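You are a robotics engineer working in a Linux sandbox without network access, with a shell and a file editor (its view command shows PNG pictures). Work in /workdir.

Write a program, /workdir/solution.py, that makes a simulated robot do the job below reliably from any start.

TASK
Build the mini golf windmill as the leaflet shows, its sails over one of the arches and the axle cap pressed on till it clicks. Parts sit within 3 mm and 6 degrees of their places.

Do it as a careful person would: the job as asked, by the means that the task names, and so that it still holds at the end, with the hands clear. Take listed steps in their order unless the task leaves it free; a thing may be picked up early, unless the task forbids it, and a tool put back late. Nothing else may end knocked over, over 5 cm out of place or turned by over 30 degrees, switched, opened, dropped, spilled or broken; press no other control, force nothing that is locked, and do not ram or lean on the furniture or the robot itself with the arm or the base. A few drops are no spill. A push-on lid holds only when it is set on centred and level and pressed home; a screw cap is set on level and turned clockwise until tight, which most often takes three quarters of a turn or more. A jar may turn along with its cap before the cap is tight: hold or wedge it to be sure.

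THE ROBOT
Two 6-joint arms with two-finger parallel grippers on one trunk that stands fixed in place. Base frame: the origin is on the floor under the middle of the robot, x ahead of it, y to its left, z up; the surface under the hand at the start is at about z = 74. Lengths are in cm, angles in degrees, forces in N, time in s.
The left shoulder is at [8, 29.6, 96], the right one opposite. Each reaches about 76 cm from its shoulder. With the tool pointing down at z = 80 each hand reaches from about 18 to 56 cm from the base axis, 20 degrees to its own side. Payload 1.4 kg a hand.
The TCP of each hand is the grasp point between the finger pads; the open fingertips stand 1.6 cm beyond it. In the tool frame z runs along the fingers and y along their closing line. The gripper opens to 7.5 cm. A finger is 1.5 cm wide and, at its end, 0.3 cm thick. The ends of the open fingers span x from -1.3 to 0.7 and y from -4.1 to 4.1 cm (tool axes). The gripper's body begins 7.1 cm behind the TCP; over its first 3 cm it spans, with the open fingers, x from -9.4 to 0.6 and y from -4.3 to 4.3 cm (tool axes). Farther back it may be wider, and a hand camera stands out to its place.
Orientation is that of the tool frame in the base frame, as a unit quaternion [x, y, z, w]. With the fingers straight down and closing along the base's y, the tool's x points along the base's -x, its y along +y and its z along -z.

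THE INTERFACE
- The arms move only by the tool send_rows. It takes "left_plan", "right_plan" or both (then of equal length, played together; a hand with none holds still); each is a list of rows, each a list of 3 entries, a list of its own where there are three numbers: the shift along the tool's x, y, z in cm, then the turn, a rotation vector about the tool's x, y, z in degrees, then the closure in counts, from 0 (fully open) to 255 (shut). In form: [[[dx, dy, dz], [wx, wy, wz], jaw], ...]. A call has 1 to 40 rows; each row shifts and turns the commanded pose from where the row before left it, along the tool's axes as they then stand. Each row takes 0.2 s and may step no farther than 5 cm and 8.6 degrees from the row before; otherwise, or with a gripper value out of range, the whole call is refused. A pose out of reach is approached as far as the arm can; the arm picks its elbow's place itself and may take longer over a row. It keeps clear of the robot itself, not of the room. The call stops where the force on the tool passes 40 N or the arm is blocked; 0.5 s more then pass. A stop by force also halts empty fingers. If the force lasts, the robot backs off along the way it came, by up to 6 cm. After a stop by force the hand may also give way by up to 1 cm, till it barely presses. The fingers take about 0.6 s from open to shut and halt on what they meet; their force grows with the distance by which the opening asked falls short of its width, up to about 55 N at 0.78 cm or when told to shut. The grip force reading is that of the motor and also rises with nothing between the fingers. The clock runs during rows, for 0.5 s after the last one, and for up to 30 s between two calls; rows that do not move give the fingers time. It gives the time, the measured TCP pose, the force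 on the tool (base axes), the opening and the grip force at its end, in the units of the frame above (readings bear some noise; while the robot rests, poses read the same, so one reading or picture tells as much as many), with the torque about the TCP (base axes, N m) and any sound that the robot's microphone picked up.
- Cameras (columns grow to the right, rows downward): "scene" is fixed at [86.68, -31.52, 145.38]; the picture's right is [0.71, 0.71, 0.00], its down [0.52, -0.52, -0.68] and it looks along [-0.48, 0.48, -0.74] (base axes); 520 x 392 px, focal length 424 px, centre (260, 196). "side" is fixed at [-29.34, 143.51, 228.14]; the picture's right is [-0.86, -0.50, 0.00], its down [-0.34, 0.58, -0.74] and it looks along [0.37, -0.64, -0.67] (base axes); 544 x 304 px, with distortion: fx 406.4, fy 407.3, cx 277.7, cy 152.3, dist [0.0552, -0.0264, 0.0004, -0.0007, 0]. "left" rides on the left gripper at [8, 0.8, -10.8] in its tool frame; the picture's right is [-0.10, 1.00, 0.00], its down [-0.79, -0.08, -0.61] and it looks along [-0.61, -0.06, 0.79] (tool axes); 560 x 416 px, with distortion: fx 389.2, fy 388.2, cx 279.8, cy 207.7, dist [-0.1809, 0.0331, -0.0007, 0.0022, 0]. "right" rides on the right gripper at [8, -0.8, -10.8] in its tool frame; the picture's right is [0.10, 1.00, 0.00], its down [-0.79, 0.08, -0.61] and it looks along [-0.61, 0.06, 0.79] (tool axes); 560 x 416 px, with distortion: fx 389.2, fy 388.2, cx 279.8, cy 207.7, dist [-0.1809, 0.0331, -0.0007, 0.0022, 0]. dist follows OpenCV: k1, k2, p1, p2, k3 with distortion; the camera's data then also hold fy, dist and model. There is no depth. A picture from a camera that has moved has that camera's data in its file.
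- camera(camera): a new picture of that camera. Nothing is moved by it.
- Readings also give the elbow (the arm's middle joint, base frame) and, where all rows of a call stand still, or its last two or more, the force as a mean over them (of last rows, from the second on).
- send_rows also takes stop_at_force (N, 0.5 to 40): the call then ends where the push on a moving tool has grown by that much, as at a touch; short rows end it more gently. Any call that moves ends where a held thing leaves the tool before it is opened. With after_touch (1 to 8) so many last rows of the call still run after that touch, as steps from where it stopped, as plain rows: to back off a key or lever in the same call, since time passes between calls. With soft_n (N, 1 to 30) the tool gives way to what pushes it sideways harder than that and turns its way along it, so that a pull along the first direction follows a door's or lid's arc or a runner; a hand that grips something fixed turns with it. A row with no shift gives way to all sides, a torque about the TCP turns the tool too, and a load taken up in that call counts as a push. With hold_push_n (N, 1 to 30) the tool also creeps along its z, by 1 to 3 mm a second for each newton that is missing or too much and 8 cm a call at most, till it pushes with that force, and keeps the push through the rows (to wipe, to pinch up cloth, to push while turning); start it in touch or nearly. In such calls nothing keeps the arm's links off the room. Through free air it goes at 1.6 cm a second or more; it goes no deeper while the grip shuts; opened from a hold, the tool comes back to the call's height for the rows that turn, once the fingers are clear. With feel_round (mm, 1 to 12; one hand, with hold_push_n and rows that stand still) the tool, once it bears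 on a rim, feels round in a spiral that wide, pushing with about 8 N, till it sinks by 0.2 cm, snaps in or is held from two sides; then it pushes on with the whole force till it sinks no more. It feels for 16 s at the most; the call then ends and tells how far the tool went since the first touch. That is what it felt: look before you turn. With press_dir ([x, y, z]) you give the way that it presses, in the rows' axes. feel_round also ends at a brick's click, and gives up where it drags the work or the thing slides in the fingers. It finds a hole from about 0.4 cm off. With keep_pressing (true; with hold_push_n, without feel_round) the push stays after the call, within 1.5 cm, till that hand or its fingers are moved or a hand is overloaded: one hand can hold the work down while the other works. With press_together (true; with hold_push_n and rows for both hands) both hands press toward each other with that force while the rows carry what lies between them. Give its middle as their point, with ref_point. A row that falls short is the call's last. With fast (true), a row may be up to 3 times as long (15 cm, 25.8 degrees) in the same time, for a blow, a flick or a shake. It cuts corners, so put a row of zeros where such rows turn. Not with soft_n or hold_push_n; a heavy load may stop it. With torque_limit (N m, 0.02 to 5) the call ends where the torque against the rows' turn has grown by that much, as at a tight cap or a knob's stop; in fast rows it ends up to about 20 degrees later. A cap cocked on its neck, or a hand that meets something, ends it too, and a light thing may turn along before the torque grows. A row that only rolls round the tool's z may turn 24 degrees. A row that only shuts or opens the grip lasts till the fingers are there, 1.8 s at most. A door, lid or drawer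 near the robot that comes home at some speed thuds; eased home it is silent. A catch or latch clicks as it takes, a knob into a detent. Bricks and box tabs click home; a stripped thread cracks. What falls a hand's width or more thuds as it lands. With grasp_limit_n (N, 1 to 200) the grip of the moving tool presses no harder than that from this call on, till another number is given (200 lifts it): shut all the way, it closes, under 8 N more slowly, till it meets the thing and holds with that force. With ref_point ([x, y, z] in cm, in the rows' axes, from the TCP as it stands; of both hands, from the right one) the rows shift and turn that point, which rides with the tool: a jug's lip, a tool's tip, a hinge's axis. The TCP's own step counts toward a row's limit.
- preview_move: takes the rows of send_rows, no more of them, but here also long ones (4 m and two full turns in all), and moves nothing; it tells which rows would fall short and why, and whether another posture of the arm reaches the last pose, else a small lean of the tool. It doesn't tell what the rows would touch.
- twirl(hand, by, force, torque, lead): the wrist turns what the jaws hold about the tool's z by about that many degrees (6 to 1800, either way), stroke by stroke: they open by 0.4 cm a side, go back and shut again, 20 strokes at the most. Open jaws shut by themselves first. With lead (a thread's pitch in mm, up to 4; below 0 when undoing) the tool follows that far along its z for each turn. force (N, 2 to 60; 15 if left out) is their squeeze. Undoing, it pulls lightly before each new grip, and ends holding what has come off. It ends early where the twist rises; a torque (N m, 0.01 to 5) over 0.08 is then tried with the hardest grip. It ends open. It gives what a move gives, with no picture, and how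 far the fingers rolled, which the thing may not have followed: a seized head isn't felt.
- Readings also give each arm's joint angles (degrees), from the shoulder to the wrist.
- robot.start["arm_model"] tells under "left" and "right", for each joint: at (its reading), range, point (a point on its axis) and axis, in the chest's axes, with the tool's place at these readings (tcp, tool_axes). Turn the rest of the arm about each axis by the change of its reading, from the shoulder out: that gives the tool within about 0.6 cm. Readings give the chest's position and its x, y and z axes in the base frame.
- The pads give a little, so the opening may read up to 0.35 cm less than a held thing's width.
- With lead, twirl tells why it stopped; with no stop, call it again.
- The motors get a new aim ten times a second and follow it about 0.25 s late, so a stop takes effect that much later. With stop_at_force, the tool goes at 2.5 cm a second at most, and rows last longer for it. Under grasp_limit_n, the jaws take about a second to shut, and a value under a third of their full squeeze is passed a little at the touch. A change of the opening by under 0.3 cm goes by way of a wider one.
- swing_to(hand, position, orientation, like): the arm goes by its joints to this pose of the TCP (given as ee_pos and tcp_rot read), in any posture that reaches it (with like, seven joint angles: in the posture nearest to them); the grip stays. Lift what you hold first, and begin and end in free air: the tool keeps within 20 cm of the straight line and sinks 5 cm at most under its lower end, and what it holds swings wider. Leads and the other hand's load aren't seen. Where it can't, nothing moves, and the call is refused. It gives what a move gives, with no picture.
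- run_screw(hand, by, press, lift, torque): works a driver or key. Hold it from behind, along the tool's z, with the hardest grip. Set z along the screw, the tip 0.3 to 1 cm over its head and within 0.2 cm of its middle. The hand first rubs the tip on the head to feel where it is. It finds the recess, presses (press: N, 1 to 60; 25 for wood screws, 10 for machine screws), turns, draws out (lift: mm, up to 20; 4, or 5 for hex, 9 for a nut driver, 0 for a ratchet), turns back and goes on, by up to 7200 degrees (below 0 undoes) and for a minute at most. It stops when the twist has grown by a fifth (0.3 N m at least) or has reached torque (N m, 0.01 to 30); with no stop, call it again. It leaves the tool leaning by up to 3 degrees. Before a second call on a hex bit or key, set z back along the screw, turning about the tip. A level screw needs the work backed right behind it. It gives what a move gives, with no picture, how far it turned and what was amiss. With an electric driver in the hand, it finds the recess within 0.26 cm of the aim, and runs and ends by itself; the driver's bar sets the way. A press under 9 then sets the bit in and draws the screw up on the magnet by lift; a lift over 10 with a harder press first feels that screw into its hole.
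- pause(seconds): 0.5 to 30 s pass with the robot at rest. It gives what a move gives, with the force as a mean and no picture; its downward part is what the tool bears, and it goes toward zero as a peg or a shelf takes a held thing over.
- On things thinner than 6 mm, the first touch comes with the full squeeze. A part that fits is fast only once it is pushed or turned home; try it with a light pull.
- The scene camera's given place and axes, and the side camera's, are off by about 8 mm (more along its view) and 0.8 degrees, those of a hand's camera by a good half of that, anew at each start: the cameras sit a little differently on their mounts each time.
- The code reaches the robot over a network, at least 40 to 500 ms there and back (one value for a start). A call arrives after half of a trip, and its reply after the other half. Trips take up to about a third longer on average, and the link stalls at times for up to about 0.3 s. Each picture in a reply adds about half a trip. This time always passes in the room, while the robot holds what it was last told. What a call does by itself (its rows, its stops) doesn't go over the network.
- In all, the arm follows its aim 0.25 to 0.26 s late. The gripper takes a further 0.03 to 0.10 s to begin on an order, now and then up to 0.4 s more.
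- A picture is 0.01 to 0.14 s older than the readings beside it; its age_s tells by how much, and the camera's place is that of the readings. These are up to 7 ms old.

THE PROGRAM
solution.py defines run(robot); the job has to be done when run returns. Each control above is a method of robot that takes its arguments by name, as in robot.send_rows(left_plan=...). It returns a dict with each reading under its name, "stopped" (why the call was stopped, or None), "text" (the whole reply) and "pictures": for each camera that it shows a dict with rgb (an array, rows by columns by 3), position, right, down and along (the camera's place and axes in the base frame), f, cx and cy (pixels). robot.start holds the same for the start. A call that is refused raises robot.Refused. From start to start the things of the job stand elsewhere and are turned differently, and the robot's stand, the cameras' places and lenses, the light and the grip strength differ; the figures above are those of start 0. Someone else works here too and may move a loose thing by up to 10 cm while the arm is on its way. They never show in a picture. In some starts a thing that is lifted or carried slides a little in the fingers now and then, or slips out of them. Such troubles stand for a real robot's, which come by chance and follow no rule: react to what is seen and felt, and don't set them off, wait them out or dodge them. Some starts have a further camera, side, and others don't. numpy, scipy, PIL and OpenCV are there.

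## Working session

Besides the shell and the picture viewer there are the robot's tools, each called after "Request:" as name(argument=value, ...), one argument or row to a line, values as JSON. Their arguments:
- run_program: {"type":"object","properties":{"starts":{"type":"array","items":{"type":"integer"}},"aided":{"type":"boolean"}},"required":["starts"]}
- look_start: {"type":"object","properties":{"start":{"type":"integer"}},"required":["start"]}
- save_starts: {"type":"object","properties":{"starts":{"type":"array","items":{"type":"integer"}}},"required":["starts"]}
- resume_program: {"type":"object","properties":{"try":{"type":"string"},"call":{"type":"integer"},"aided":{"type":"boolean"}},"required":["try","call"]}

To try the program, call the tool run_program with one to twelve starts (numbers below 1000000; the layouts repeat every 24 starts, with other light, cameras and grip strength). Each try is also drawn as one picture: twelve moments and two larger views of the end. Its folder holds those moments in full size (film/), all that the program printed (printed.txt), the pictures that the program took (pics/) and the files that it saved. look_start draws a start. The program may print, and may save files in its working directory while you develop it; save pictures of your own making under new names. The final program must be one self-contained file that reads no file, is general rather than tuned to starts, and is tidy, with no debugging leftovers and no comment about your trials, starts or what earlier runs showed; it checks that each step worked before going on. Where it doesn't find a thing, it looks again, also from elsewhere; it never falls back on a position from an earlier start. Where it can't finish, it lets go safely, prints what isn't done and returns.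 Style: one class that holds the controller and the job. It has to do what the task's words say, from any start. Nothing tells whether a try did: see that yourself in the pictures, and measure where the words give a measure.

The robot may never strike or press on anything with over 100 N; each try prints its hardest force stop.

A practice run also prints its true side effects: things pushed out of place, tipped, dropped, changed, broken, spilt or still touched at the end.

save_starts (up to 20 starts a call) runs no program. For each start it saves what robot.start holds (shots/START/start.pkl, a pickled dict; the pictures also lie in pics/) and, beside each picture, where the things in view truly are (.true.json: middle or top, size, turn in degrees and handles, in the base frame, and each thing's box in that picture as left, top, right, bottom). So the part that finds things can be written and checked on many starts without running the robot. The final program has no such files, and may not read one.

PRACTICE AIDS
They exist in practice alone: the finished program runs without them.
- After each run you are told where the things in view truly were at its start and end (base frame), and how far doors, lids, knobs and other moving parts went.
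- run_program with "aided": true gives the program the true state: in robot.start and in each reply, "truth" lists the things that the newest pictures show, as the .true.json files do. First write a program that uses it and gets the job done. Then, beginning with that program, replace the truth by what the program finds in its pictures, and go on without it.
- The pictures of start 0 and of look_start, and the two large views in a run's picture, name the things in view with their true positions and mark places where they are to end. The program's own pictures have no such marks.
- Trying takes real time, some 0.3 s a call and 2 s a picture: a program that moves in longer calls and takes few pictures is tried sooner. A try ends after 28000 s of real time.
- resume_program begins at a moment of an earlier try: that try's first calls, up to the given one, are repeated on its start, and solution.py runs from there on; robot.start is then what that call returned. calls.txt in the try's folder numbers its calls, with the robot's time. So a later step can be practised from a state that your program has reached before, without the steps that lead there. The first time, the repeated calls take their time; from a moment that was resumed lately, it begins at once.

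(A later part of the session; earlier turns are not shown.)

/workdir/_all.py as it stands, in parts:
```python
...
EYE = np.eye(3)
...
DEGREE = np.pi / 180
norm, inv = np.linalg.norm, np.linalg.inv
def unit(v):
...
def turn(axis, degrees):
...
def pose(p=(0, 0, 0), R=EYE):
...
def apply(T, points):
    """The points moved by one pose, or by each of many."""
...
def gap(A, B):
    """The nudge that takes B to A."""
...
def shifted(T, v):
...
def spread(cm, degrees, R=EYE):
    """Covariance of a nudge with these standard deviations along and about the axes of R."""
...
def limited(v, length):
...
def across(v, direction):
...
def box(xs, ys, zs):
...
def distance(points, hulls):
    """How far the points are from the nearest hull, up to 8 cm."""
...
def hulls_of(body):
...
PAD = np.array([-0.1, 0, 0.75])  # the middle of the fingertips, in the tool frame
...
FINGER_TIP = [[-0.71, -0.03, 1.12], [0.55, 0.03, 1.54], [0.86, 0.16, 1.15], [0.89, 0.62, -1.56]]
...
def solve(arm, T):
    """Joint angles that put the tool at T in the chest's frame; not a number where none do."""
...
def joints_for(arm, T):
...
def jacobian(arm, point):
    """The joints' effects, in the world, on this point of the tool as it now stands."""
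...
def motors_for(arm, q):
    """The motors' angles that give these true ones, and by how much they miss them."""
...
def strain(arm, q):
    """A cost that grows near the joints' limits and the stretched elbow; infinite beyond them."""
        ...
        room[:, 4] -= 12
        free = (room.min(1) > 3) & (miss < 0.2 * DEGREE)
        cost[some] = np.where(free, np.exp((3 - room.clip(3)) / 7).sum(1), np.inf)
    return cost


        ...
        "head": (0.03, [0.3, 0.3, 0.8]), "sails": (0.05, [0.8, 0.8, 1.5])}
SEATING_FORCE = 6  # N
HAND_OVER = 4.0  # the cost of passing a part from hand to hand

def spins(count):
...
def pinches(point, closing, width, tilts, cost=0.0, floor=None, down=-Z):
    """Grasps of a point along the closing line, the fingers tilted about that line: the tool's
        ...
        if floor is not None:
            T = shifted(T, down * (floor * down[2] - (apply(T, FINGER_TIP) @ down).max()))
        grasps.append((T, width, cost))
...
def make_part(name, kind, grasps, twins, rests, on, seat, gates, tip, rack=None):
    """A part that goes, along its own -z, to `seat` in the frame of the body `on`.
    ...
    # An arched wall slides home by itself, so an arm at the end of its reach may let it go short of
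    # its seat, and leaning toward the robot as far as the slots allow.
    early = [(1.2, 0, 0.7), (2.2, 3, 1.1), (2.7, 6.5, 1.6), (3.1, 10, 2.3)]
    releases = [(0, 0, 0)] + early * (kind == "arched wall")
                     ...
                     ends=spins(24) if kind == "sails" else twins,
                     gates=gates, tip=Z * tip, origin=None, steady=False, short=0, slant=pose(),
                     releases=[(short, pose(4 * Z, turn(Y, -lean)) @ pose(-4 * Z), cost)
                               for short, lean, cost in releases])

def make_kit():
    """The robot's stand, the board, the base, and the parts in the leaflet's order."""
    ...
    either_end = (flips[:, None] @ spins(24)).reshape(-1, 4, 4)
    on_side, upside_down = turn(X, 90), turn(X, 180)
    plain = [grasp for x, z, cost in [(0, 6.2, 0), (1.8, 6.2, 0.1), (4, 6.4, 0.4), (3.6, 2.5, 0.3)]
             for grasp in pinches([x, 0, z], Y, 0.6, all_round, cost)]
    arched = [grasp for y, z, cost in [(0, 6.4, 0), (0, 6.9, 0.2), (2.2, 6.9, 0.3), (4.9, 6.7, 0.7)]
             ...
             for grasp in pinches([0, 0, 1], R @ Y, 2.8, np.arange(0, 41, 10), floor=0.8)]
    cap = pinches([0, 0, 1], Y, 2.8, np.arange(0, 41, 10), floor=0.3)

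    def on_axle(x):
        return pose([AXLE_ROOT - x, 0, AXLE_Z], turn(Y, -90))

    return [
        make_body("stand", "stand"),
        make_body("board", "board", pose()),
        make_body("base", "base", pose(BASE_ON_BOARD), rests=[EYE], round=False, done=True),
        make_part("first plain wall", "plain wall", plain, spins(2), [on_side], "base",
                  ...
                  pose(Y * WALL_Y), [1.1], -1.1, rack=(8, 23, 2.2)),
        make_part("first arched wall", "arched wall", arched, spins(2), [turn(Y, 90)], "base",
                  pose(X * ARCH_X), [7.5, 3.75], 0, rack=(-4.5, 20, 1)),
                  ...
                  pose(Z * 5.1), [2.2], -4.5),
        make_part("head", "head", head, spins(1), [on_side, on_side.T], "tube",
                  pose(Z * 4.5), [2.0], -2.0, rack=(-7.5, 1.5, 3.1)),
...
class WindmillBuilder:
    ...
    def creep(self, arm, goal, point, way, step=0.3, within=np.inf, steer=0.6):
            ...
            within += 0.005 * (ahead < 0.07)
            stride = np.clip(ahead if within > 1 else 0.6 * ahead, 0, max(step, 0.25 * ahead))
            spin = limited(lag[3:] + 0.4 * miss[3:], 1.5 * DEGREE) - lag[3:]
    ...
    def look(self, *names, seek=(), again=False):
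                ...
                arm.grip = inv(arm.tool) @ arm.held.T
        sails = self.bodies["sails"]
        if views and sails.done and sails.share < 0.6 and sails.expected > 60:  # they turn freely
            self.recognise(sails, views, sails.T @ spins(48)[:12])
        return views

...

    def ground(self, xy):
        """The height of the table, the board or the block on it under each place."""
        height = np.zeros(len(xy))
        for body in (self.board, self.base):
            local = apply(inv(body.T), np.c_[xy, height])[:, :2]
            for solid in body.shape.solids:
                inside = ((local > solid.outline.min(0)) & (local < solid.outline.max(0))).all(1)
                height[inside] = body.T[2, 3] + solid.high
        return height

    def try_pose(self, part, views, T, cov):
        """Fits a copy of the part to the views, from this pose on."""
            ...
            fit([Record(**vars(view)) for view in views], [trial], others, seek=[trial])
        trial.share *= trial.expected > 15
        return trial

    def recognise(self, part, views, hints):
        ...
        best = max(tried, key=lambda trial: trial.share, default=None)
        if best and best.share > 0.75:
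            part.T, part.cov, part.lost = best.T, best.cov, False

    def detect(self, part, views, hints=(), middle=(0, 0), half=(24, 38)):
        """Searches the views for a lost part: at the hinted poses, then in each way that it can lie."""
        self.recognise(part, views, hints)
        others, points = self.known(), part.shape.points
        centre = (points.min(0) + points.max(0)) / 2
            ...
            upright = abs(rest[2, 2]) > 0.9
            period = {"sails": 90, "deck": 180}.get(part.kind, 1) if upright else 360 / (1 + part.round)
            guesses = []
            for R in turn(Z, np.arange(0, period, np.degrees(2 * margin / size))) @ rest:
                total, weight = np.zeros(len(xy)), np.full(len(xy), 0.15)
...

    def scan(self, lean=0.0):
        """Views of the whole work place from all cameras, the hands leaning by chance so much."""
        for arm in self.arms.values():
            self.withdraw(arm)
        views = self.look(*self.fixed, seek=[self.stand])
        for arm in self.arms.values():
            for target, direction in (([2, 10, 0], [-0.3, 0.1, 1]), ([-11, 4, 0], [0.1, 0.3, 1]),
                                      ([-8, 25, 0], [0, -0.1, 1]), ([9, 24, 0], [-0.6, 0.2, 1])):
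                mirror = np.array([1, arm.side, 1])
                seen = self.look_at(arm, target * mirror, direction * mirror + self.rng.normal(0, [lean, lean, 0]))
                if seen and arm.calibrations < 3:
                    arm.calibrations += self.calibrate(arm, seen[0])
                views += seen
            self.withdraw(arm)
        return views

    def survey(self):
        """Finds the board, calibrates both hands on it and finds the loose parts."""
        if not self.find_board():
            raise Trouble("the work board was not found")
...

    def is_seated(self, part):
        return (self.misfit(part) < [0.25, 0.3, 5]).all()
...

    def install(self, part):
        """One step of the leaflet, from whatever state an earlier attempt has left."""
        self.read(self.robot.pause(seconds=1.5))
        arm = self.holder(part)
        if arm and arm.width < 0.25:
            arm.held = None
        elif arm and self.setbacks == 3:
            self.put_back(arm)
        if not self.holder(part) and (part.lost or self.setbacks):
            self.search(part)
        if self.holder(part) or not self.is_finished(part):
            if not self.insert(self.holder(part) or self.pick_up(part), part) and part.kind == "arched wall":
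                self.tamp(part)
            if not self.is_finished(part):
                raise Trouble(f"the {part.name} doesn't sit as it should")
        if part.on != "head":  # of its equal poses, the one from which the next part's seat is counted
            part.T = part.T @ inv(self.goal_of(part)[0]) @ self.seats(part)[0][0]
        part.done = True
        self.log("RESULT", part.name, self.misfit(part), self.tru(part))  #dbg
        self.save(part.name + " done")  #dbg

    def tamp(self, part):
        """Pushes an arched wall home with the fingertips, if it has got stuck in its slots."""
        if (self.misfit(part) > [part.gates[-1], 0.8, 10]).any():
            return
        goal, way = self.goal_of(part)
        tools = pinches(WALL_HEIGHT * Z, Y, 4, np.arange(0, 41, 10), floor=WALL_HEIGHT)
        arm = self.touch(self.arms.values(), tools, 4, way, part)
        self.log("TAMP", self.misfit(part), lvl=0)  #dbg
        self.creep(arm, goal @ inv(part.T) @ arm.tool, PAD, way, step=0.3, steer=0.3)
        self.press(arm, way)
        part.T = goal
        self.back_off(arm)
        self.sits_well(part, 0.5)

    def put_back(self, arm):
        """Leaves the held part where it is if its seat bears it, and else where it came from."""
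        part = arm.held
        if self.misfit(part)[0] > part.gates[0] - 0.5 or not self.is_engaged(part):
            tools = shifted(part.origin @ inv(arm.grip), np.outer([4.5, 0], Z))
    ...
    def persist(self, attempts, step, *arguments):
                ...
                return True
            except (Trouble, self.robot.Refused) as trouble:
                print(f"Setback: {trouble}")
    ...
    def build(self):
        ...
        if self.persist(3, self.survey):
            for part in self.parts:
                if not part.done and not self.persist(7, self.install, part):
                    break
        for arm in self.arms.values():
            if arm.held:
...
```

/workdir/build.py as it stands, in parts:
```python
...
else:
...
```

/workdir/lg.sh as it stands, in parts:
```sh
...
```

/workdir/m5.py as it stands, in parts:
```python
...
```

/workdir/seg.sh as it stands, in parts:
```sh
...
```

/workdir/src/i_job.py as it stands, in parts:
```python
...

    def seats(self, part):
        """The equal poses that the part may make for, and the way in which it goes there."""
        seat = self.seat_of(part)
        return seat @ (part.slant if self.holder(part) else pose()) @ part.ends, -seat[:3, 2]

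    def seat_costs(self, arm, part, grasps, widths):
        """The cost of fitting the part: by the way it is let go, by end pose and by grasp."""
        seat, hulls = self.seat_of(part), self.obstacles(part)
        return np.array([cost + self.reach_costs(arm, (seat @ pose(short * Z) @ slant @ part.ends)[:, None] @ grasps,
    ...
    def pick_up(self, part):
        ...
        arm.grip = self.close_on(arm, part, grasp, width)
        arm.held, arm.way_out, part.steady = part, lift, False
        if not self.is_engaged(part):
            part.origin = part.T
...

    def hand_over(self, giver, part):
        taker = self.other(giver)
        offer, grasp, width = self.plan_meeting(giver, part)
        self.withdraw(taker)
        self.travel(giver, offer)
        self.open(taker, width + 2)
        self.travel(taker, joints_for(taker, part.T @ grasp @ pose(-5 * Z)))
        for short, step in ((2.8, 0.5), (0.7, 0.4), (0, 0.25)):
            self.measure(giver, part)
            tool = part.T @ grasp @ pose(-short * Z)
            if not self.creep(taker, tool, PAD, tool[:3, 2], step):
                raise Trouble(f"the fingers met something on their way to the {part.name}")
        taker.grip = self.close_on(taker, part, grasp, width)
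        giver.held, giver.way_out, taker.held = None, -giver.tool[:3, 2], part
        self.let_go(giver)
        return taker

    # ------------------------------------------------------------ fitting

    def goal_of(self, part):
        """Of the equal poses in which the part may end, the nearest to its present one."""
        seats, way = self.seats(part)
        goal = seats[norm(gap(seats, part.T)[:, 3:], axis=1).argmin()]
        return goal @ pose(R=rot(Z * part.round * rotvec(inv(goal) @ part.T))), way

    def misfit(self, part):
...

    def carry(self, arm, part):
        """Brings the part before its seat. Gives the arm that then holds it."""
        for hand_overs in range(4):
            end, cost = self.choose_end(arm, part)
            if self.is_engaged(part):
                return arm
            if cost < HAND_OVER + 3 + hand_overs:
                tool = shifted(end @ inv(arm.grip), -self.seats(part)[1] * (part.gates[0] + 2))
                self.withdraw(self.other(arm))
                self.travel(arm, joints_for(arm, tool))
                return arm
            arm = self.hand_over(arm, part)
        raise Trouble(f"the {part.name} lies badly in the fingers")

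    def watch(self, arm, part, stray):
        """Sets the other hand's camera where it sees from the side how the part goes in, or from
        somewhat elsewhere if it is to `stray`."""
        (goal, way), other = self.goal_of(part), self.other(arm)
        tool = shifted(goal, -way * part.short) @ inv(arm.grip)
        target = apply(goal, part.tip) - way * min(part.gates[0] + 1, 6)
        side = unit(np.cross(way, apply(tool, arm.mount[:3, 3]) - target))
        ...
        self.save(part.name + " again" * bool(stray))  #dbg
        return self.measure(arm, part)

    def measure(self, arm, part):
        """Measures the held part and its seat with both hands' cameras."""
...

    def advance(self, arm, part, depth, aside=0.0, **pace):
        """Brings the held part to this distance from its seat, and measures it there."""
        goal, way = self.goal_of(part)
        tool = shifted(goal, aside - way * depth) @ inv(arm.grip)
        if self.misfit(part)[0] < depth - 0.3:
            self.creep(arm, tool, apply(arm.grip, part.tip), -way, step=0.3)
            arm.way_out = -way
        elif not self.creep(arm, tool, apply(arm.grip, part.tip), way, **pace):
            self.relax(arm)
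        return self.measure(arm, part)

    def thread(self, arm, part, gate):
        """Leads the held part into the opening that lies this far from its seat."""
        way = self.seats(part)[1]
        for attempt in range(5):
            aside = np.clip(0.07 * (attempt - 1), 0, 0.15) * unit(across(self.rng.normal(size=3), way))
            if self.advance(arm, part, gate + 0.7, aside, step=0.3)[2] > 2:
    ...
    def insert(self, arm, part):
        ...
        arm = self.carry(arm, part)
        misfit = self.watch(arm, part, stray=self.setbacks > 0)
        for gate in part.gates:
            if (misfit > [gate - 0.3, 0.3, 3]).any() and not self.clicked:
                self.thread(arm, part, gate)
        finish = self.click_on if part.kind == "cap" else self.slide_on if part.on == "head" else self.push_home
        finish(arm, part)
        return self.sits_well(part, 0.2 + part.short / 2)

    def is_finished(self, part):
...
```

```bash
cd /workdir; ./lg.sh 029_start100 215 312 'measure|RETRY| end ' 150 | sed 's/first arched wall//' | tail -12;  ./lg.sh 029_start100 298 309 'creep' 150; ./seg.sh 029_start72 'deck again' 'deck done' 'measure|RETRY' 120 | head -14
```

```text
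236 measure  .95/225 .99/247 [-.05 -.16 8.01 -.05 .15 .1] slid [.08 -.02 .01 .34 -.15 .46] on [6.53 -.02 2.45] 
246 measure  .96/208 .98/255 [-.2 .11 7.18 .09 1.21 .23] slid [-.12 .01 -.03 -.32 -.02 -.45] on [6.52 -.04 2.46] 
246 RETRY  7.5 [7.18 .2 1.24]
254 measure  .95/227 .99/235 [-.02 .37 9.03 2.26 .12 .43] slid [-.29 -.03 -.07 .01 -2.32 .08] on [6.53 -.03 2.46] 
259 measure  .95/195 .97/266 [.03 .35 9.06 2.36 -.31 .13] slid [-.03 -.02 .01 .1 -.15 .15] on [6.52 -.03 2.45] 
263 measure  .95/195 .97/274 [-.39 .27 8.26 2.03 .5 -.15] slid [.01 .01 .02 -.06 .03 .2] on [6.52 -.02 2.45] 
267 measure  .93/208 .98/264 [-.12 -.17 8.33 -.12 -.14 -.43] slid [.01 .03 -.01 -.1 -.04 .08] on [6.52 -.01 2.44] 
287 measure  .94/205 .97/257 [.02 .14 7.39 2.01 .25 .24] slid [-.34 -.02 -.01 .05 -2.3 -.07] on [6.52 -.02 2.44] 
291 measure  .92/211 .96/262 [.21 .11 7.8 2. -.26 .3] slid [-.03 -.01 -.04 -.03 -.12 .04] on [6.51 -.02 2.45] 
298 measure  .92/214 .97/262 [.02 .05 7.59 1.45 .27 .17] slid [.02 0. .11 -.01 .74 -.12] on [6.51 -.03 2.44] 
302 measure  .94/208 .97/270 [-.16 .11 6.9 2.1 .44 .2] slid [0. .01 -.07 .01 -.64 .14] on [6.51 -.02 2.43] 
312 measure  .91/205 .93/259 [-.23 -.66 6.12 -5.39 1.51 -.36] slid [.05 .06 .1 -.29 .87 -.32] on [6.51 -0. 2.41] 
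298 creep [-.02 -.06 -.69 -1.45 -.27 -.17] lag [.11 -.03 .05 -.14 -.13 .2] [-2.7 -.3 -1.1]
299 creep [.16 -.18 -.02 -1.43 -.69 -.35] lag [.28 -.18 .28 -.71 -.66 -.09] [5.3 -1. -.2]
302 creep [.16 -.12 -2.45 -2.1 -.44 -.2] lag [.19 -.13 .27 -.72 -.45 .01] [4.9 -.6 .4]
303 creep [.38 -.04 -1.68 -1.22 -.56 -.09] lag [.51 -.13 .45 -.54 -.87 -.02] [7. .3 0.]
304 creep [.21 .19 -1.63 -.1 -.09 .05] lag [.56 .08 .09 .05 -.91 .1] [-5.3 -.3 -1.8]
305 creep [-.13 .17 -1.62 .09 .04 -.07] lag [.35 .18 -.31 .22 -.87 .11] [-8. -1. 1.6]
306 creep [-.01 .59 -1.62 1.75 .04 .21] lag [.39 .68 -.72 1.9 -.72 .49] [4.3 -.4 4.9]
307 creep [.05 .44 -1.57 2.54 -.26 .11] lag [.41 .77 -1.08 2.23 -.51 .45] [-2.4 -.3 4.1]
308 creep [-.03 .34 -1.49 3.58 -.68 -.02] lag [.3 .8 -1.4 2.51 -.58 .24] [-6.9 .7 4.4]
430 measure deck .98/311 1.00/18 [.15 -.1 3.43 .23 -.46 .38] slid [.07 -0. -.04 -.05 .03 .04] on [6.46 .01 2.45] 
437 measure deck .98/363 1.00/19 [-.25 -.05 1.89 -.66 .43 -.1] slid [0. .01 -.02 .09 .02 -.04] on [6.46 .03 2.44] 
445 measure deck .96/375 .93/21 [-.04 .12 1.4 -.22 -.05 -.14] slid [.01 .03 -.01 -.02 .03 -.03] on [6.46 .04 2.44] 
449 measure deck .98/378 .94/22 [-.08 .09 1.3 -.25 .1 -.13] slid [.01 .03 .01 -.05 .01 .04] on [6.47 .03 2.43] 
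454 measure deck .96/378 .83/22 [-.04 .08 1.25 -.16 -.03 -.18] slid [-.01 .01 .01 -.01 -.04 -.01] on [6.48 .03 2.44] 
461 measure deck .96/353 1.00/18 [.37 .21 1.24 .17 .1 -.69] slid [.03 -.07 -.09 .42 2.06 .26] on [6.47 .02 2.44] 
461 RETRY deck 1.2 [1.24 .42 .72]
471 measure deck .97/295 .95/19 [.14 .2 2.78 -.01 .21 -.2] slid [.01 0. .04 -.02 .13 .01] on [6.49 .04 2.45] 
476 measure deck .93/342 .99/45 [.16 .22 2.87 -.24 -.16 .25] slid [.01 -0. -.03 .05 .14 -.07] on [6.51 0. 2.43] 
485 measure deck .95/344 .99/45 [.05 .09 2.05 -.49 -.32 -.1] slid [-.03 -0. -.02 .41 -.25 .3] on [6.51 .01 2.41] 
493 measure deck .96/344 .99/45 [.03 .06 1.44 -.23 -.56 .05] slid [.02 0. .01 .07 .01 -.09] on [6.51 0. 2.4] 
501 measure deck .97/315 .99/44 [.39 .27 1.25 .18 -.37 .37] slid [.02 0. -.06 -.12 1.5 -.04] on [6.51 -.01 2.4] 
501 RETRY deck 1.2 [1.26 .47 .55]
512 measure deck .96/315 .99/44 [.07 .14 2.58 -.16 .2 .29] slid [.02 -0. .06 -.04 .26 -.09] on [6.51 -0. 2.42] 
```

```bash
cd /workdir; cat m6.py | head -20; cat > m7.py <<'EOF'
def main(b):
    part=b.bodies["first arched wall"];arm=b.holder(part);b.choose_end(arm,part);b.measure(arm,part)
    b.thread(arm,part,7.5)
    print(part.short,b.misfit(part))
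    def state(): return dg(gap(part.T@pose(part.tip),b.goal_of(part)[0]@pose(part.tip)))
    for bias in ([.35,0],[0,0],[-.2,0],[.35,.15],[.35,-.15],[-.4,0]):
        aside=np.array([*bias,0.]);b.advance(arm,part,6.8,aside,within=.06,step=.15)
        row=[]
        for depth in np.arange(6.55,4.2,-.25):
            goal,way=b.goal_of(part);tip=apply(arm.grip,part.tip)
            J=jacobian(arm,tip);miss=gap(shifted(goal,aside-way*depth)@inv(arm.grip)@pose(tip),arm.tool@pose(tip))
            for k in range(4):
                J=jacobian(arm,tip);miss=gap(shifted(goal,aside-way*depth)@inv(arm.grip)@pose(tip),arm.tool@pose(tip))
                lag=J@(arm.command-arm.motors)
                if miss[:3]@way<.08 or lag[:3]@way>.6: break
                b.send(arm,np.array([arm.command+np.linalg.solve(J,np.r_[way*.2+limited(.4*across(miss[:3],way),.1),0,0,0])]))
            s=state();row.append("%.2f:%d,%d,%d,%d"%(s[2],s[0]*100,s[1]*100,s[3]*10,lag[:3]@way*100))
            if lag[:3]@way>.6: row.append("JAM");break
        print(bias,*row)
        b.measure(arm,part);print('   ',_L.n,state(),*[b.tru(p).split('true [')[-1] for p in b.parts[:3]])
        b.advance(arm,part,6.8,aside)
STOP=0
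EOF
python3 build.py m7.py runs/029_start103/state_first_arched_wall.pkl
```

```text
def main(b):
    arm = b.arms["left"]; way = X; point = apply(arm.grip, arm.held.tip)
    home = shifted(arm.tool, 0.5 * X)
    for n, per in ((1, .45), (4, .45), (8, .9), (16, .9), (2, .2)):
        out = []
        for rep in range(5):
            b.creep(arm, shifted(home, -0.9 * X + b.rng.normal(0, .1, 3)), point, -X, step=0.5)
            b.creep(arm, home, point, X, step=0.15, within=0.05)
            p0 = apply(arm.tool, point); worst = np.zeros(3)
            for k in range(int(round(.9 / per))):
                J = jacobian(arm, arm.q, apply(arm.tool, point))
                change = np.linalg.solve(J, np.r_[way * per, 0, 0, 0])
                b.send(arm, np.linspace(arm.command, arm.command + change, 1 + n)[1:])
                d = apply(arm.tool, point) - p0
                if norm(d[1:]) > norm(worst[1:]): worst = d
            out.append(worst[1:])
        print(n, per, change[:4] / DEGREE, *out)
STOP = 0
```

Request:
resume_program(
  try="029_start103",
  call=224,
  aided=true,
)

```text
start 103: the program ran to its end; ended at 405 s after 227 calls; force stops 0; side effects: mill arch2 is still touched; picture: runs/030_start103/film.png
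truly, at the start (base frame, cm): plain mill wall middle [57.0, 17.0, 80.0], turned 0.0 degrees; arched mill wall middle [38.5, 14.0, 78.7], turned -90.0 degrees; plain mill wall middle [57.0, 11.0, 80.0], turned 0.0 degrees; arched mill wall middle [44.5, 14.0, 78.7], turned -90.0 degrees; mill deck middle [58.0, -25.5, 76.0], turned -90.0 degrees; tower tube middle [37.0, -10.7, 79.1], turned 2.0 degrees; mill head middle [39.2, -4.5, 78.9], turned -90.0 degrees; cork spacer middle [43.8, -11.5, 75.4], turned -161.0 degrees; sail cross middle [42.5, -25.0, 75.5], turned -90.0 degrees; yellow axle cap middle [31.6, -29.7, 74.6], turned -83.0 degrees; green long-sleeved shirt middle [48.1, 35.1, 76.6], its own corners (two of the hem, then the upper outer ends) [[43.5, 34.5, 74.3], [43.0, 38.9, 74.1], [50.6, 41.2, 75.6], [56.0, 31.5, 74.4]], the middle of its top edge [51.4, 44.9, 74.2], 17% lying open; windmill work board middle [49.0, -6.0, 75.5], turned -90.0 degrees; windmill base middle [55.5, -6.0, 75.5], turned -90.0 degrees; red t-shirt middle [45.2, -48.0, 76.2], its own corners (two of the hem, then the upper outer ends) [[40.1, -50.4, 74.3], [45.6, -47.4, 74.2], [48.4, -54.2, 74.1], [40.8, -36.5, 74.1]], the middle of its top edge [49.7, -44.5, 74.2], 22% lying open
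truly, at the end (base frame, cm): plain mill wall middle [55.6, -2.2, 80.2], turned 0.0 degrees; arched mill wall middle [38.5, 14.0, 78.7], turned -90.0 degrees; plain mill wall middle [55.6, -9.8, 80.2], turned 1.0 degrees; arched mill wall middle [58.3, -6.0, 86.9], turned -89.0 degrees; mill deck middle [58.0, -25.5, 76.0], turned -90.0 degrees; tower tube middle [37.0, -10.7, 79.1], turned 2.0 degrees; mill head middle [39.2, -4.5, 78.9], turned -90.0 degrees; cork spacer middle [43.8, -11.5, 75.4], turned -161.0 degrees; sail cross middle [42.5, -25.0, 75.5], turned -90.0 degrees; yellow axle cap middle [31.6, -29.7, 74.6], turned -83.0 degrees; windmill work board middle [49.0, -6.0, 75.5], turned -90.0 degrees; windmill base middle [55.5, -6.0, 75.5], turned -90.0 degrees; windmill leaflet middle [79.1, -1.3, 87.3], turned -92.0 degrees; green long-sleeved shirt middle [48.1, 35.1, 76.6], its own corners (two of the hem, then the upper outer ends) [[43.5, 34.5, 74.3], [43.0, 38.9, 74.1], [50.6, 41.2, 75.6], [56.0, 31.5, 74.4]], the middle of its top edge [51.4, 44.9, 74.2], 17% lying open; folded t-shirt middle [71.1, -45.0, 77.1], turned -89.0 degrees; folded t-shirt middle [71.0, -45.9, 75.0], turned -91.0 degrees
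2.2 [6.92 0.14 0.37]
[0.35, 0] 6.53:26,0,-1,13 6.26:26,-1,-1,26 5.98:27,-4,-2,19 5.84:38,-4,-2,25 5.19:20,-3,-2,0 5.19:20,-3,-2,0 5.00:31,4,-1,1 4.74:23,-10,-2,-4 4.61:31,1,-2,2 3.96:30,0,-2,-2
    54 [ 0.2  -0.04  3.77 -0.47  0.04  0.09]  6.5 -3.8  6.2] tilt 0 yaw 0.0 6.6 3.8 6.2] tilt 0 yaw 0.0 9.9 0.  9.9] tilt 4 yaw -90.0
[0, 0] 6.60:-5,-14,-3,-15 6.37:-15,-8,-3,0 6.03:2,-5,-2,8 5.77:12,1,-2,22 5.43:1,-1,-2,8 5.10:-8,4,-3,-4 5.10:-8,4,-3,-4 4.76:-2,-10,-2,1 4.43:-13,-3,-2,-12 4.19:0,-3,-3,4
    86 [ 0.04 -0.    4.33 -0.36  0.87 -0.24]  6.5 -3.8  6.2] tilt 0 yaw 0.0 6.5 3.8 6.2] tilt 0 yaw 0.0  9.9  0.1 10.5] tilt 3 yaw -90.0
[-0.2, 0] 6.39:-37,5,-3,-40 6.37:-34,0,-3,-22 5.75:-26,-1,-2,14 5.75:-26,-1,-2,-5 5.61:-25,6,-2,0 5.46:-17,35,12,48 5.46:-17,35,12,64 JAM
    116 [-0.17  0.28  5.58  1.48  0.16  0.34]  6.6 -3.6  6.2] tilt 3 yaw 0.0 6.4 4.  6.2] tilt 2 yaw 0.0  9.5  0.4 11.7] tilt 4 yaw -89.0
[0.35, 0.15] 6.40:12,13,-2,17 6.16:11,8,-3,13 5.94:23,16,-2,32 5.66:36,21,-2,25 5.50:37,13,-3,28 5.23:36,16,-2,22 5.11:50,24,2,49 5.03:51,25,5,61 JAM
    150 [ 0.33  0.07  4.98  0.1  -1.09  0.55]  6.6 -3.6  6.3] tilt 2 yaw 0.0 6.6 4.  6.3] tilt 2 yaw 0.0 10.2  0.3 11.1] tilt 5 yaw -89.0
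[0.35, -0.15] 6.59:13,1,-6,-20 6.29:13,-15,-7,20 6.01:13,-11,-7,20 5.74:33,-25,-7,13 5.62:27,-26,-8,22 5.10:31,-12,-7,9 5.10:31,-12,-7,9 4.56:34,-19,-9,-3 4.56:34,-19,-9,-3 4.34:37,-13,-7,14
    183 [ 0.36 -0.02  4.35 -0.84  0.99 -0.05]  6.6 -3.8  6.2] tilt 0 yaw 1.0 6.6 3.8 6.2] tilt 0 yaw 1.0 10.2  0.1 10.5] tilt 3 yaw -90.0
[-0.4, 0] 6.54:-41,-2,-2,-47 6.25:-48,-8,-3,-56 6.10:-47,-8,-3,-52 5.61:-41,-1,-2,1 5.61:-41,-1,-2,-22 5.30:-37,0,-2,-13 4.97:-37,3,-1,-6 4.85:-41,9,-1,0 4.49:-58,1,-1,-15 4.28:-38,-3,-1,3
    217 [-0.33 -0.01  4.4  -0.11  0.32  0.09]  6.6 -3.8  6.2] tilt 0 yaw 1.0 6.6 3.8 6.2] tilt 0 yaw 0.0  9.4  0.  10.5] tilt 3 yaw -90.0
```

```bash
cd /workdir; cat > e4.py <<'EOF'
from ed import *
rep('''            stride = np.clip(ahead if within > 1 else 0.6 * ahead, 0, max(step, 0.25 * ahead))''',
'''            stride = np.clip(ahead if within > 1 else 0.6 * ahead, -0.1 * (ahead < -0.1), max(step, 0.25 * ahead))''')
rep('''    # its seat, and leaning toward the robot as far as the slots allow.
''','''    # its seat, and leaning toward the robot as far as the slots allow. A leaning wall would wedge in
    # the slots' upper half, so it makes a detour and comes down beside them.
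''')
rep('''short=0, slant=pose(),
                     releases=[(short, pose(4 * Z, turn(Y, -lean)) @ pose(-4 * Z), cost)
                               for short, lean, cost in releases])''','''short=0, slant=pose(), detour=0,
                     releases=[(short, pose(4 * Z, turn(Y, -lean)) @ pose(-4 * Z), (0.7 + 0.07 * lean) * (lean > 0), cost)
                               for short, lean, cost in releases])''')
fun('seats','''
    def seats(self, part):
        """The equal poses that the part may make for, and the way in which it goes there."""
        seat = self.seat_of(part)
        offset = shifted(part.slant, -part.detour * X) if self.holder(part) else pose()
        return seat @ offset @ part.ends, -seat[:3, 2]
''')
fun('seat_costs','''
    def seat_costs(self, arm, part, grasps, widths, credit=0.2):
        """The cost of fitting the part: by the way it is let go, by end pose and by grasp. `credit`
        is the share of the detour that counts toward the arm's reach."""
        seat, hulls, costs = self.seat_of(part), self.obstacles(part), []
        for short, slant, detour, cost in part.releases:
            tools = (seat @ pose(short * Z) @ slant @ part.ends)[:, None] @ grasps
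            back = seat[:3, :3] @ [-credit * detour, 0, part.gates[0] + 2 - short]
            costs.append(cost + self.reach_costs(arm, tools, widths + 1.2, hulls, back))
        return np.array(costs)
''')
fun('choose_end','')
fun('carry','''
    def carry(self, arm, part):
        """Settles how the held part will be let go, and brings it before its seat. Gives the arm
        that then holds it."""
        for hand_overs in range(4):
            cost, engaged = self.seat_costs(arm, part, inv(arm.grip)[None], arm.width, 0.7), self.is_engaged(part)
            release, end, _ = np.unravel_index(cost.argmin(), cost.shape)
            part.short, part.slant, detour, _ = part.releases[release]
            self.log("end", part.name, cost.min((1, 2)))  #dbg
            if engaged:
                return arm
            if cost.min() < HAND_OVER + 3 + hand_overs:
                part.detour = detour
                seats, way = self.seats(part)
                self.withdraw(self.other(arm))
                self.travel(arm, joints_for(arm, shifted(seats[end] @ inv(arm.grip), -way * (part.gates[0] + 2))))
                return arm
            arm = self.hand_over(arm, part)
        raise Trouble(f"the {part.name} lies badly in the fingers")
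''')
rep('''        arm.held, arm.way_out, part.steady = part, lift, False
''','''        arm.held, arm.way_out, part.steady, part.detour = part, lift, False, 0
''')
rep('''                self.thread(arm, part, gate)
''','''                self.thread(arm, part, gate)
            if part.detour:
                self.advance(arm, part, part.gates[-1] + 1.2)
                part.detour = 0
''')
fun('advance','''
    def advance(self, arm, part, depth, aside=0.0, **pace):
        """Brings the held part to this distance from its seat, and measures it there. False if its
        way was barred; the arm then stops pressing and lets the part come straight again."""
        goal, way = self.goal_of(part)
        tool, tip, free = shifted(goal, aside) @ inv(arm.grip), apply(arm.grip, part.tip), True
        if self.misfit(part)[0] < depth - 0.3:
            self.creep(arm, shifted(tool, -way * depth), tip, -way)
            arm.way_out = -way
        elif not (free := self.creep(arm, shifted(tool, -way * depth), tip, way, **pace)):
            self.log("BARRED", part.name, self.misfit(part))  #dbg
            straight = joints_for(arm, shifted(tool, -way * self.misfit(part)[0]))
            self.relax(arm, motors_for(arm, straight)[0] if np.isfinite(strain(arm, straight)) else arm.motors)
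        self.measure(arm, part)
        return free
''')
fun('thread','''
    def line_up(self, arm, part, gate, aside):
        """Sets the held part straight and centred just before the opening. False if that fails."""
        if not self.advance(arm, part, gate + 0.7, aside):
            return False
        if self.misfit(part)[2] > 2:
            goal, way = self.goal_of(part)
            self.glide(arm, shifted(goal, -way * (gate + 0.9)) @ inv(arm.grip), speed=1)
            self.measure(arm, part)
        for allowed in (0.08, 0.11, 0.2):
            if not self.advance(arm, part, gate + 0.25, aside, step=0.15, within=0.05):
                break
            if self.misfit(part)[1] < allowed + norm(aside):
                return True
        return False

    def thread(self, arm, part, gate):
        """Leads the held part into the opening that lies this far from its seat."""
        way = self.seats(part)[1]
        for attempt in range(5):
            aside = np.clip(0.07 * (attempt - 1), 0, 0.15) * unit(across(self.rng.normal(size=3), way))
            if self.line_up(arm, part, gate, aside):
                self.advance(arm, part, gate - 0.6, aside, step=0.45, steer=0.4)
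                if self.misfit(part)[0] < gate - 0.3:
                    return
            self.log("RETRY", part.name, gate, self.misfit(part), lvl=0)  #dbg
            self.advance(arm, part, max(gate + 1.5, self.misfit(part)[0] + 0.8))
            if attempt % 2 == 0:
                self.watch(arm, part, stray=True)
        raise Trouble(f"the {part.name} doesn't find its way in")
''')
fun('relax','''
    def relax(self, arm, motors=None):
        """Lets the command fall back to where the arm is, or to these angles, so that it no longer presses."""
        self.send(arm, np.linspace(arm.command, arm.motors if motors is None else motors, 4)[1:])
''')
fun('measure','''
    def measure(self, arm, part, with_seat=True):
        """Measures the held part and its seat with both hands' cameras."""
        grip, support = arm.grip, self.bodies[part.on]
        for doubt in (1, 4):
            part.cov = doubt ** 2 * spread([0.35, 0.15 / doubt, 0.35], [1, 2, 1], arm.tool)
            yielding = with_seat and (support.kind == "head" or doubt > 1)
            sway = doubt * spread([0.3, 0.1, 0.1], [0.4, 0.8, 1]) if yielding else spread(0.06, 0.2)
            support.cov = support.cov + sway
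            self.look(*self.arms, seek=[part] + [support] * yielding)
            self.log("measure", part.name, "%.2f/%d %.2f/%d" % (part.share, part.expected, support.share, support.expected), dg(gap(part.T @ pose(part.tip), self.goal_of(part)[0] @ pose(part.tip))), "slid", dg(gap(arm.grip, grip)), "on", support.T[:3, 3], self.tru(part))  #dbg
            if min(part.share, support.share if with_seat else 1) > (0.7 if doubt == 1 else 0.55):
                return
            arm.grip = grip
        raise Trouble(f"the {part.name} or its seat isn't seen where it should be")
''')
rep('''        return self.measure(arm, part)

    def measure''','''        self.measure(arm, part)

    def measure''')
rep('''        misfit = self.watch(arm, part, stray=self.setbacks > 0)
''','''        self.watch(arm, part, stray=self.setbacks > 0)
        misfit = self.misfit(part)
''')
fun('hand_over','''
    def hand_over(self, giver, part):
        """Passes the part to the other hand, which first looks from the side at how it is held."""
        taker = self.other(giver)
        offer, grasp, width = self.plan_meeting(giver, part)
        self.withdraw(taker)
        self.travel(giver, offer)
        self.open(taker)
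        self.travel(taker, self.viewpoint(taker, apply(part.T, part.shape.points.mean(0)),
                                          lambda back: -2 * abs(back @ giver.tool[:3, 1]) - back[:, 2]))
        self.measure(giver, part, with_seat=False)
        self.open(taker, width + 2)
        self.travel(taker, joints_for(taker, part.T @ grasp @ pose(-5 * Z)))
        for short, step in ((2.8, 0.5), (0.7, 0.4), (0, 0.25)):
            part.cov = spread([0.08, 0.2, 0.08], 0.5, giver.tool)
            self.look(*self.arms, seek=[part])
            self.log("meeting", part.name, "%.2f/%d" % (part.share, part.expected), self.tru(part))  #dbg
            tool = part.T @ grasp @ pose(-short * Z)
            if not self.creep(taker, tool, PAD, tool[:3, 2], step):
                raise Trouble(f"the fingers met something on their way to the {part.name}")
        taker.grip = self.close_on(taker, part, grasp, width)
        giver.held, giver.way_out, taker.held = None, -giver.tool[:3, 2], part
        self.let_go(giver)
        return taker
''')
rep('''        free = (room.min(1) > 3) & (miss < 0.2 * DEGREE)
        cost[some] = np.where(free, np.exp((3 - room.clip(3)) / 7).sum(1), np.inf)''','''        stretch = np.sqrt(miss / (0.2 * DEGREE))
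        free = (room.min(1) > 3) & (stretch < 1)
        cost[some] = np.where(free, np.exp((3 - room.clip(3)) / 7).sum(1) + stretch, np.inf)''')
# sails turn freely on the axle
rep('''        sails = self.bodies["sails"]
        if views and sails.done and sails.share < 0.6 and sails.expected > 60:  # they turn freely
            self.recognise(sails, views, sails.T @ spins(48)[:12])
''','''        sails = self.bodies["sails"]
        if views and sails in moving and not self.holder(sails) and sails.share < 0.7 and sails.expected > 60:
            self.recognise(sails, views, sails.T @ spins(48)[:12])  # they turn freely
''')
rep('''        if best and best.share > 0.75:
            part.T, part.cov, part.lost = best.T, best.cov, False
''','''        if best and best.share > 0.75:
            part.T, part.cov, part.share, part.lost = best.T, best.cov, best.share, False
''')
rep('''        trial.share *= trial.expected > 15
''','''        sunk = -distance(apply(trial.T, trial.shape.points), self.surroundings()).min()
        trial.share *= trial.expected > 15 and sunk < 0.8
''')
fun('obstacles','''
    def surroundings(self):
        """The table, the leaflet's easel and the robot's stand."""
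        return [box((-99, 99), (-99, 99), (-50, 0)),
                box((0, 30), (-25, 25), (-20, 32)) @ inv(pose(17 * X, turn(Y, 28.8))),
                hulls_of(self.stand)[0] - [0, 0, 0, self.stand_margin]]

    def obstacles(self, *without):
        """The surroundings and every thing whose place is known."""
        without += tuple(arm.held for arm in self.arms.values())
        return self.surroundings() + [h for body in self.bodies.values()
                                      if body.T is not None and body not in without for h in hulls_of(body)]
''')
EOF
python3 e4.py; grep -n "self.advance(" src/i_job.py
```

```text
274:        if not self.advance(arm, part, gate + 0.7, aside):
281:            if not self.advance(arm, part, gate + 0.25, aside, step=0.15, within=0.05):
293:                self.advance(arm, part, gate - 0.6, aside, step=0.45, steer=0.4)
297:            self.advance(arm, part, max(gate + 1.5, self.misfit(part)[0] + 0.8))
416:        if self.advance(arm, part, part.short, step=0.3, steer=0.3)[0] > part.gates[-1] - 0.3:
428:        if self.misfit(part)[0] > depth and self.advance(arm, part, depth, 0.05 * Z, steer=0.3)[0] > depth + 0.3:
451:                self.advance(arm, part, part.gates[-1] + 1.2)
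```

```bash
cd /workdir; cat > e4.py <<'EOF'
from ed import *
rep('''        if self.advance(arm, part, part.short, step=0.3, steer=0.3)[0] > part.gates[-1] - 0.3:
''','''        self.advance(arm, part, part.short, steer=0.3)
        if self.misfit(part)[0] > part.gates[-1] - 0.3:
''')
rep('''        if self.misfit(part)[0] > depth and self.advance(arm, part, depth, 0.05 * Z, steer=0.3)[0] > depth + 0.3:
''','''        if self.misfit(part)[0] > depth:
            self.advance(arm, part, depth, 0.05 * Z, steer=0.3)
        if self.misfit(part)[0] > depth + 0.3:
''')
fun('search','''
    def look_around(self, spot):
        """Views of a spot from three sides, taken by the nearest empty hand."""
        arm = min(self.arms.values(), key=lambda arm: (bool(arm.held), norm(apply(arm.base, arm.links[0]) - spot)))
        if not self.other(arm).held:
            self.withdraw(self.other(arm))
        views = []
        for direction in self.rng.normal([[-0.3, -0.7, 1], [-1, 0, 1], [-0.3, 0.7, 1]], 0.12):
            with contextlib.suppress(Trouble):
                views += self.look_at(arm, spot, direction)
        return views or self.look(*self.fixed)

    def search(self, part):
        """Looks for a part: where it was and on its way to its seat first, then everywhere."""
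        last, part.lost = part.T, True
        hints = [T for T in (last, part.origin) if T is not None]
        if part.origin is not None:
            seats, way = self.seats(part)
            for seat in seats[:max(1, len(seats) // len(part.twins))]:
                hints += list(shifted(seat, np.outer(np.arange(0, part.gates[0] + 0.5), -way)))
        if last is not None:
            self.detect(part, self.look_around(last[:3, 3] * [1, 1, 0.6]), hints, last[:2, 3], (16, 16))
        if part.lost:
            self.detect(part, self.scan(lean=0.3), hints)
        if part.lost:
            raise Trouble(f"the {part.name} can't be found")
        part.steady = last is not None and norm(gap(part.T, last)[:3]) < 0.5
        self.log("FOUND", part.name, part.T[:3, 3], part.T[2, :3], part.steady, lvl=0)  #dbg

    def inspect(self):
        """Checks that all that has been built is still in its place, and looks for what isn't."""
        built = [body for body in self.bodies.values() if body.done]
        views = self.look_around(np.mean([body.T[:3, 3] for body in built], 0))
        for body in built if views else []:
            before, trial = body.T, self.try_pose(body, views, body.T, spread(0.3, 2))
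            self.log("inspect", body.name, "%.2f/%d" % (trial.share, trial.expected), dg(gap(trial.T, before)))  #dbg
            if trial.expected > 60 and trial.share > 0.7:
                body.T, body.lost = trial.T, False
            elif trial.expected > 60:
                with contextlib.suppress(Trouble):
                    self.search(body)
            body.share, body.done = 1.0, body is self.base or (not body.lost and self.is_in_place(body))
            for rider in self.riders(body) if body.done else []:
                rider.T = body.T @ inv(before) @ rider.T
''')
rep('''    def is_seated(self, part):''','''    def is_in_place(self, part):
        """Whether a fitted part hasn't come loose again. Those on the axle may slide along it."""
        return (self.misfit(part) < [1.5 if part.on == "head" else 0.5, 0.5, 7]).all()

    def is_seated(self, part):''')
fun('scan','''
    def scan(self, lean=0.0):
        """Views of the whole work place from all cameras, the hands leaning by chance so much."""
        empty = [arm for arm in self.arms.values() if not arm.held]
        for arm in empty:
            self.withdraw(arm)
        views = self.look(*self.fixed, seek=[self.stand])
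        for arm in empty:
            for target, direction in (([2, 10, 0], [-0.3, 0.1, 1]), ([-11, 4, 0], [0.1, 0.3, 1]),
                                      ([-8, 25, 0], [0, -0.1, 1]), ([9, 24, 0], [-0.6, 0.2, 1])):
                mirror, seen = np.array([1, arm.side, 1]), []
                with contextlib.suppress(Trouble):
                    seen = self.look_at(arm, target * mirror, direction * mirror + self.rng.normal(0, [lean, lean, 0]))
                if seen and arm.calibrations < 3:
                    arm.calibrations += self.calibrate(arm, seen[0])
                views += seen
            self.withdraw(arm)
        return views
''')
rep('''        self.recognise(part, views, hints)
        others, points''','''        if not views:
            raise Trouble("the pictures don't show the work place")
        self.recognise(part, views, hints)
        others, points''')
rep('''            period = {"sails": 90, "deck": 180}.get(part.kind, 1) if upright else 360 / (1 + part.round)
''','''            period = PERIOD.get(part.kind, 1) if upright else 360 / (1 + part.round)
''')
rep('np.arange(0, period, np.degrees(2 * margin / size))','np.arange(-period / 2, period / 2, np.degrees(2 * margin / size))')
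rep('''SEATING_FORCE = 6  # N
''','''PERIOD = {"base": 180, "deck": 180, "head": 360, "sails": 90}  # degrees till an upright thing looks the same
SEATING_FORCE = 6  # N
''')
fun('ground','''
    def ground(self, xy):
        """The height of the table, or of the board, rack, base or deck over it, at each place."""
        height = np.zeros(len(xy))
        for body in self.known():
            local = apply(inv(body.T), np.c_[xy, height])[:, :2]
            for solid in body.shape.solids[:{"board": None, "base": 1, "deck": 1}.get(body.kind, 0)]:
                inside = ((local > solid.outline.min(0)) & (local < solid.outline.max(0))).all(1)
                height[inside] = body.T[2, 3] + solid.high
        return height
''')
rep('rests=[EYE], round=False, done=True)','rests=[EYE], round=False, origin=None, done=True)')
rep('''down * (floor * down[2] - (apply(T, FINGER_TIP) @ down).max()))''','''-down * (floor + (apply(T, FINGER_TIP) @ down).max()))''')
rep('''    cap = pinches([0, 0, 1], Y, 2.8, np.arange(0, 41, 10), floor=0.3)
''','''    cap = pinches([0, 0, 1], Y, 2.8, np.arange(0, 41, 10), floor=0.3)
    # Grasps for parts that have fallen over.
    plain += pinches([0, 0, 8.45], X, 2.4, steep, 2, floor=-0.2, down=-Y)
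    arched += [grasp for y in (-3.95, 3.95) for grasp in pinches([0, y, 2.2], Y, 2.9, steep, 2, floor=-0.2, down=X)]
    head += [grasp for y, z in ((0, 3.5), (-1.5, 2), (1.5, 2)) for grasp in pinches([0, y, z], X, 5, all_round, 2)]
    sails += pinches([4.5, 0.7, 0.3], Y, 2.9, steep, 2, floor=-1, down=Z)
    cap += pinches([0, 0, 0.7], Y, 2.8, [55, 70, 90], 2.5) + pinches([0, 0, 0], Y, 2.8, [0, 15, 30], 2, floor=-0.9, down=Z)
''')
rep('''make_part("head", "head", head, spins(1), [on_side, on_side.T], "tube",''','''make_part("head", "head", head, spins(1), head_rests, "tube",''')
rep('''    on_side, upside_down = turn(X, 90), turn(X, 180)
''','''    on_side, upside_down = turn(X, 90), turn(X, 180)
    head_rests = [*turn(X, np.array([0, 90, -90, 140.4, -140.4])), turn(Y, 90)]
''')
fun('install','''
    def install(self, part):
        """One step of the leaflet, from whatever state an earlier attempt has left."""
        for arm in self.arms.values():
            if arm.held and (arm.held is not part or self.setbacks == 4):
                self.put_back(arm)
        if not self.holder(part) and (part.lost or self.setbacks):
            self.search(part)
        if self.holder(part) or not self.is_finished(part):
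            if not self.insert(self.holder(part) or self.pick_up(part), part) and part.kind == "arched wall":
                self.tamp(part)
            if not self.is_finished(part):
                raise Trouble(f"the {part.name} doesn't sit as it should")
        if part.on != "head":  # of its equal poses, the one from which the next part's seat is counted
            part.T = part.T @ inv(self.goal_of(part)[0]) @ self.seats(part)[0][0]
        part.done = True
        self.log("RESULT", part.name, self.misfit(part), self.tru(part))  #dbg
        self.save(part.name + " done")  #dbg

    def next_part(self):
        """The first part that is missing, unless later ones are in its way."""
        missing = next((part for part in self.parts if not part.done), None)
        later = self.parts[self.parts.index(missing):] if missing else []
        return None if any(part.done and part.kind != missing.kind for part in later) else missing

    def proceed(self):
        """Takes stock of the hands and, in doubt, of the mill, and fits the next part."""
        self.read(self.robot.pause(seconds=1.5))
        for arm in self.arms.values():
            if arm.width < 0.25:
                arm.held = None
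        if self.setbacks in (2, 5) or any(body.done and body.share < 0.6 and body.expected > 40
                                          for body in self.bodies.values()):
            self.inspect()
        if self.next_part():
            self.install(self.next_part())
        if not self.next_part():
            self.inspect()
''')
rep('''            for part in self.parts:
                if not part.done and not self.persist(7, self.install, part):
                    break
''','''            for _ in range(2 * len(self.parts)):
                if not (self.next_part() and self.persist(8, self.proceed)):
                    break
''')
rep('except (Trouble, self.robot.Refused) as trouble','except (Trouble, ValueError, self.robot.Refused) as trouble')
EOF
python3 e4.py; python3 - <<'EOF'
exec(open('/workdir/dev.py').read())
for p in make_kit()[3:]: print(p.name,len(p.grasps),(p.costs>=2).sum())
a,b=make_kit()[3:5]
print(a==b, a in [b,a])
EOF
```

```text
first plain wall 304 16
second plain wall 304 16
first arched wall 720 48
second arched wall 720 48
deck 284 0
tube 44 0
head 378 138
spacer 14 0
sails 20 0
cap 22 12
False True
```

```bash
cd /workdir; python3 - <<'EOF'
from ed import *
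rep('pinches([4.5, 0.7, 0.3], Y, 2.9, steep, 2, floor=-1, down=Z)','pinches([6.8, 0.8, 0.3], Y, 3.05, steep, 2, floor=-1, down=Z)')
EOF
python3 t32.py '[0]' 0 7 12; python3 build.py m5.py
```

```text
 0 0 [49.  9.] 3s l 40  0.2  l 30  0.1  l 33  2.8  [ inf  inf  inf 2.23 2.66][0.  2.2 6.9]  l 50  0.8      
 7 0 [49. -6.] 3s l 40  1.4  l 40  0.4  r 63  2.7  [ inf  inf 1.75 2.04 2.63][0.  2.2 6.9]  r 40  0.2      
12 0 [34.  9.] 11s l 20  0.1  l 10  0.0  l 18  0.4  [0.19 0.83 1.16 1.64 2.33][0.  0.  6.4] l 15  0.7  r 30  0.2  r 40  0.2  l 12  0.6  l 20  1.5  r 20  0.2  l 30  0.6 
```

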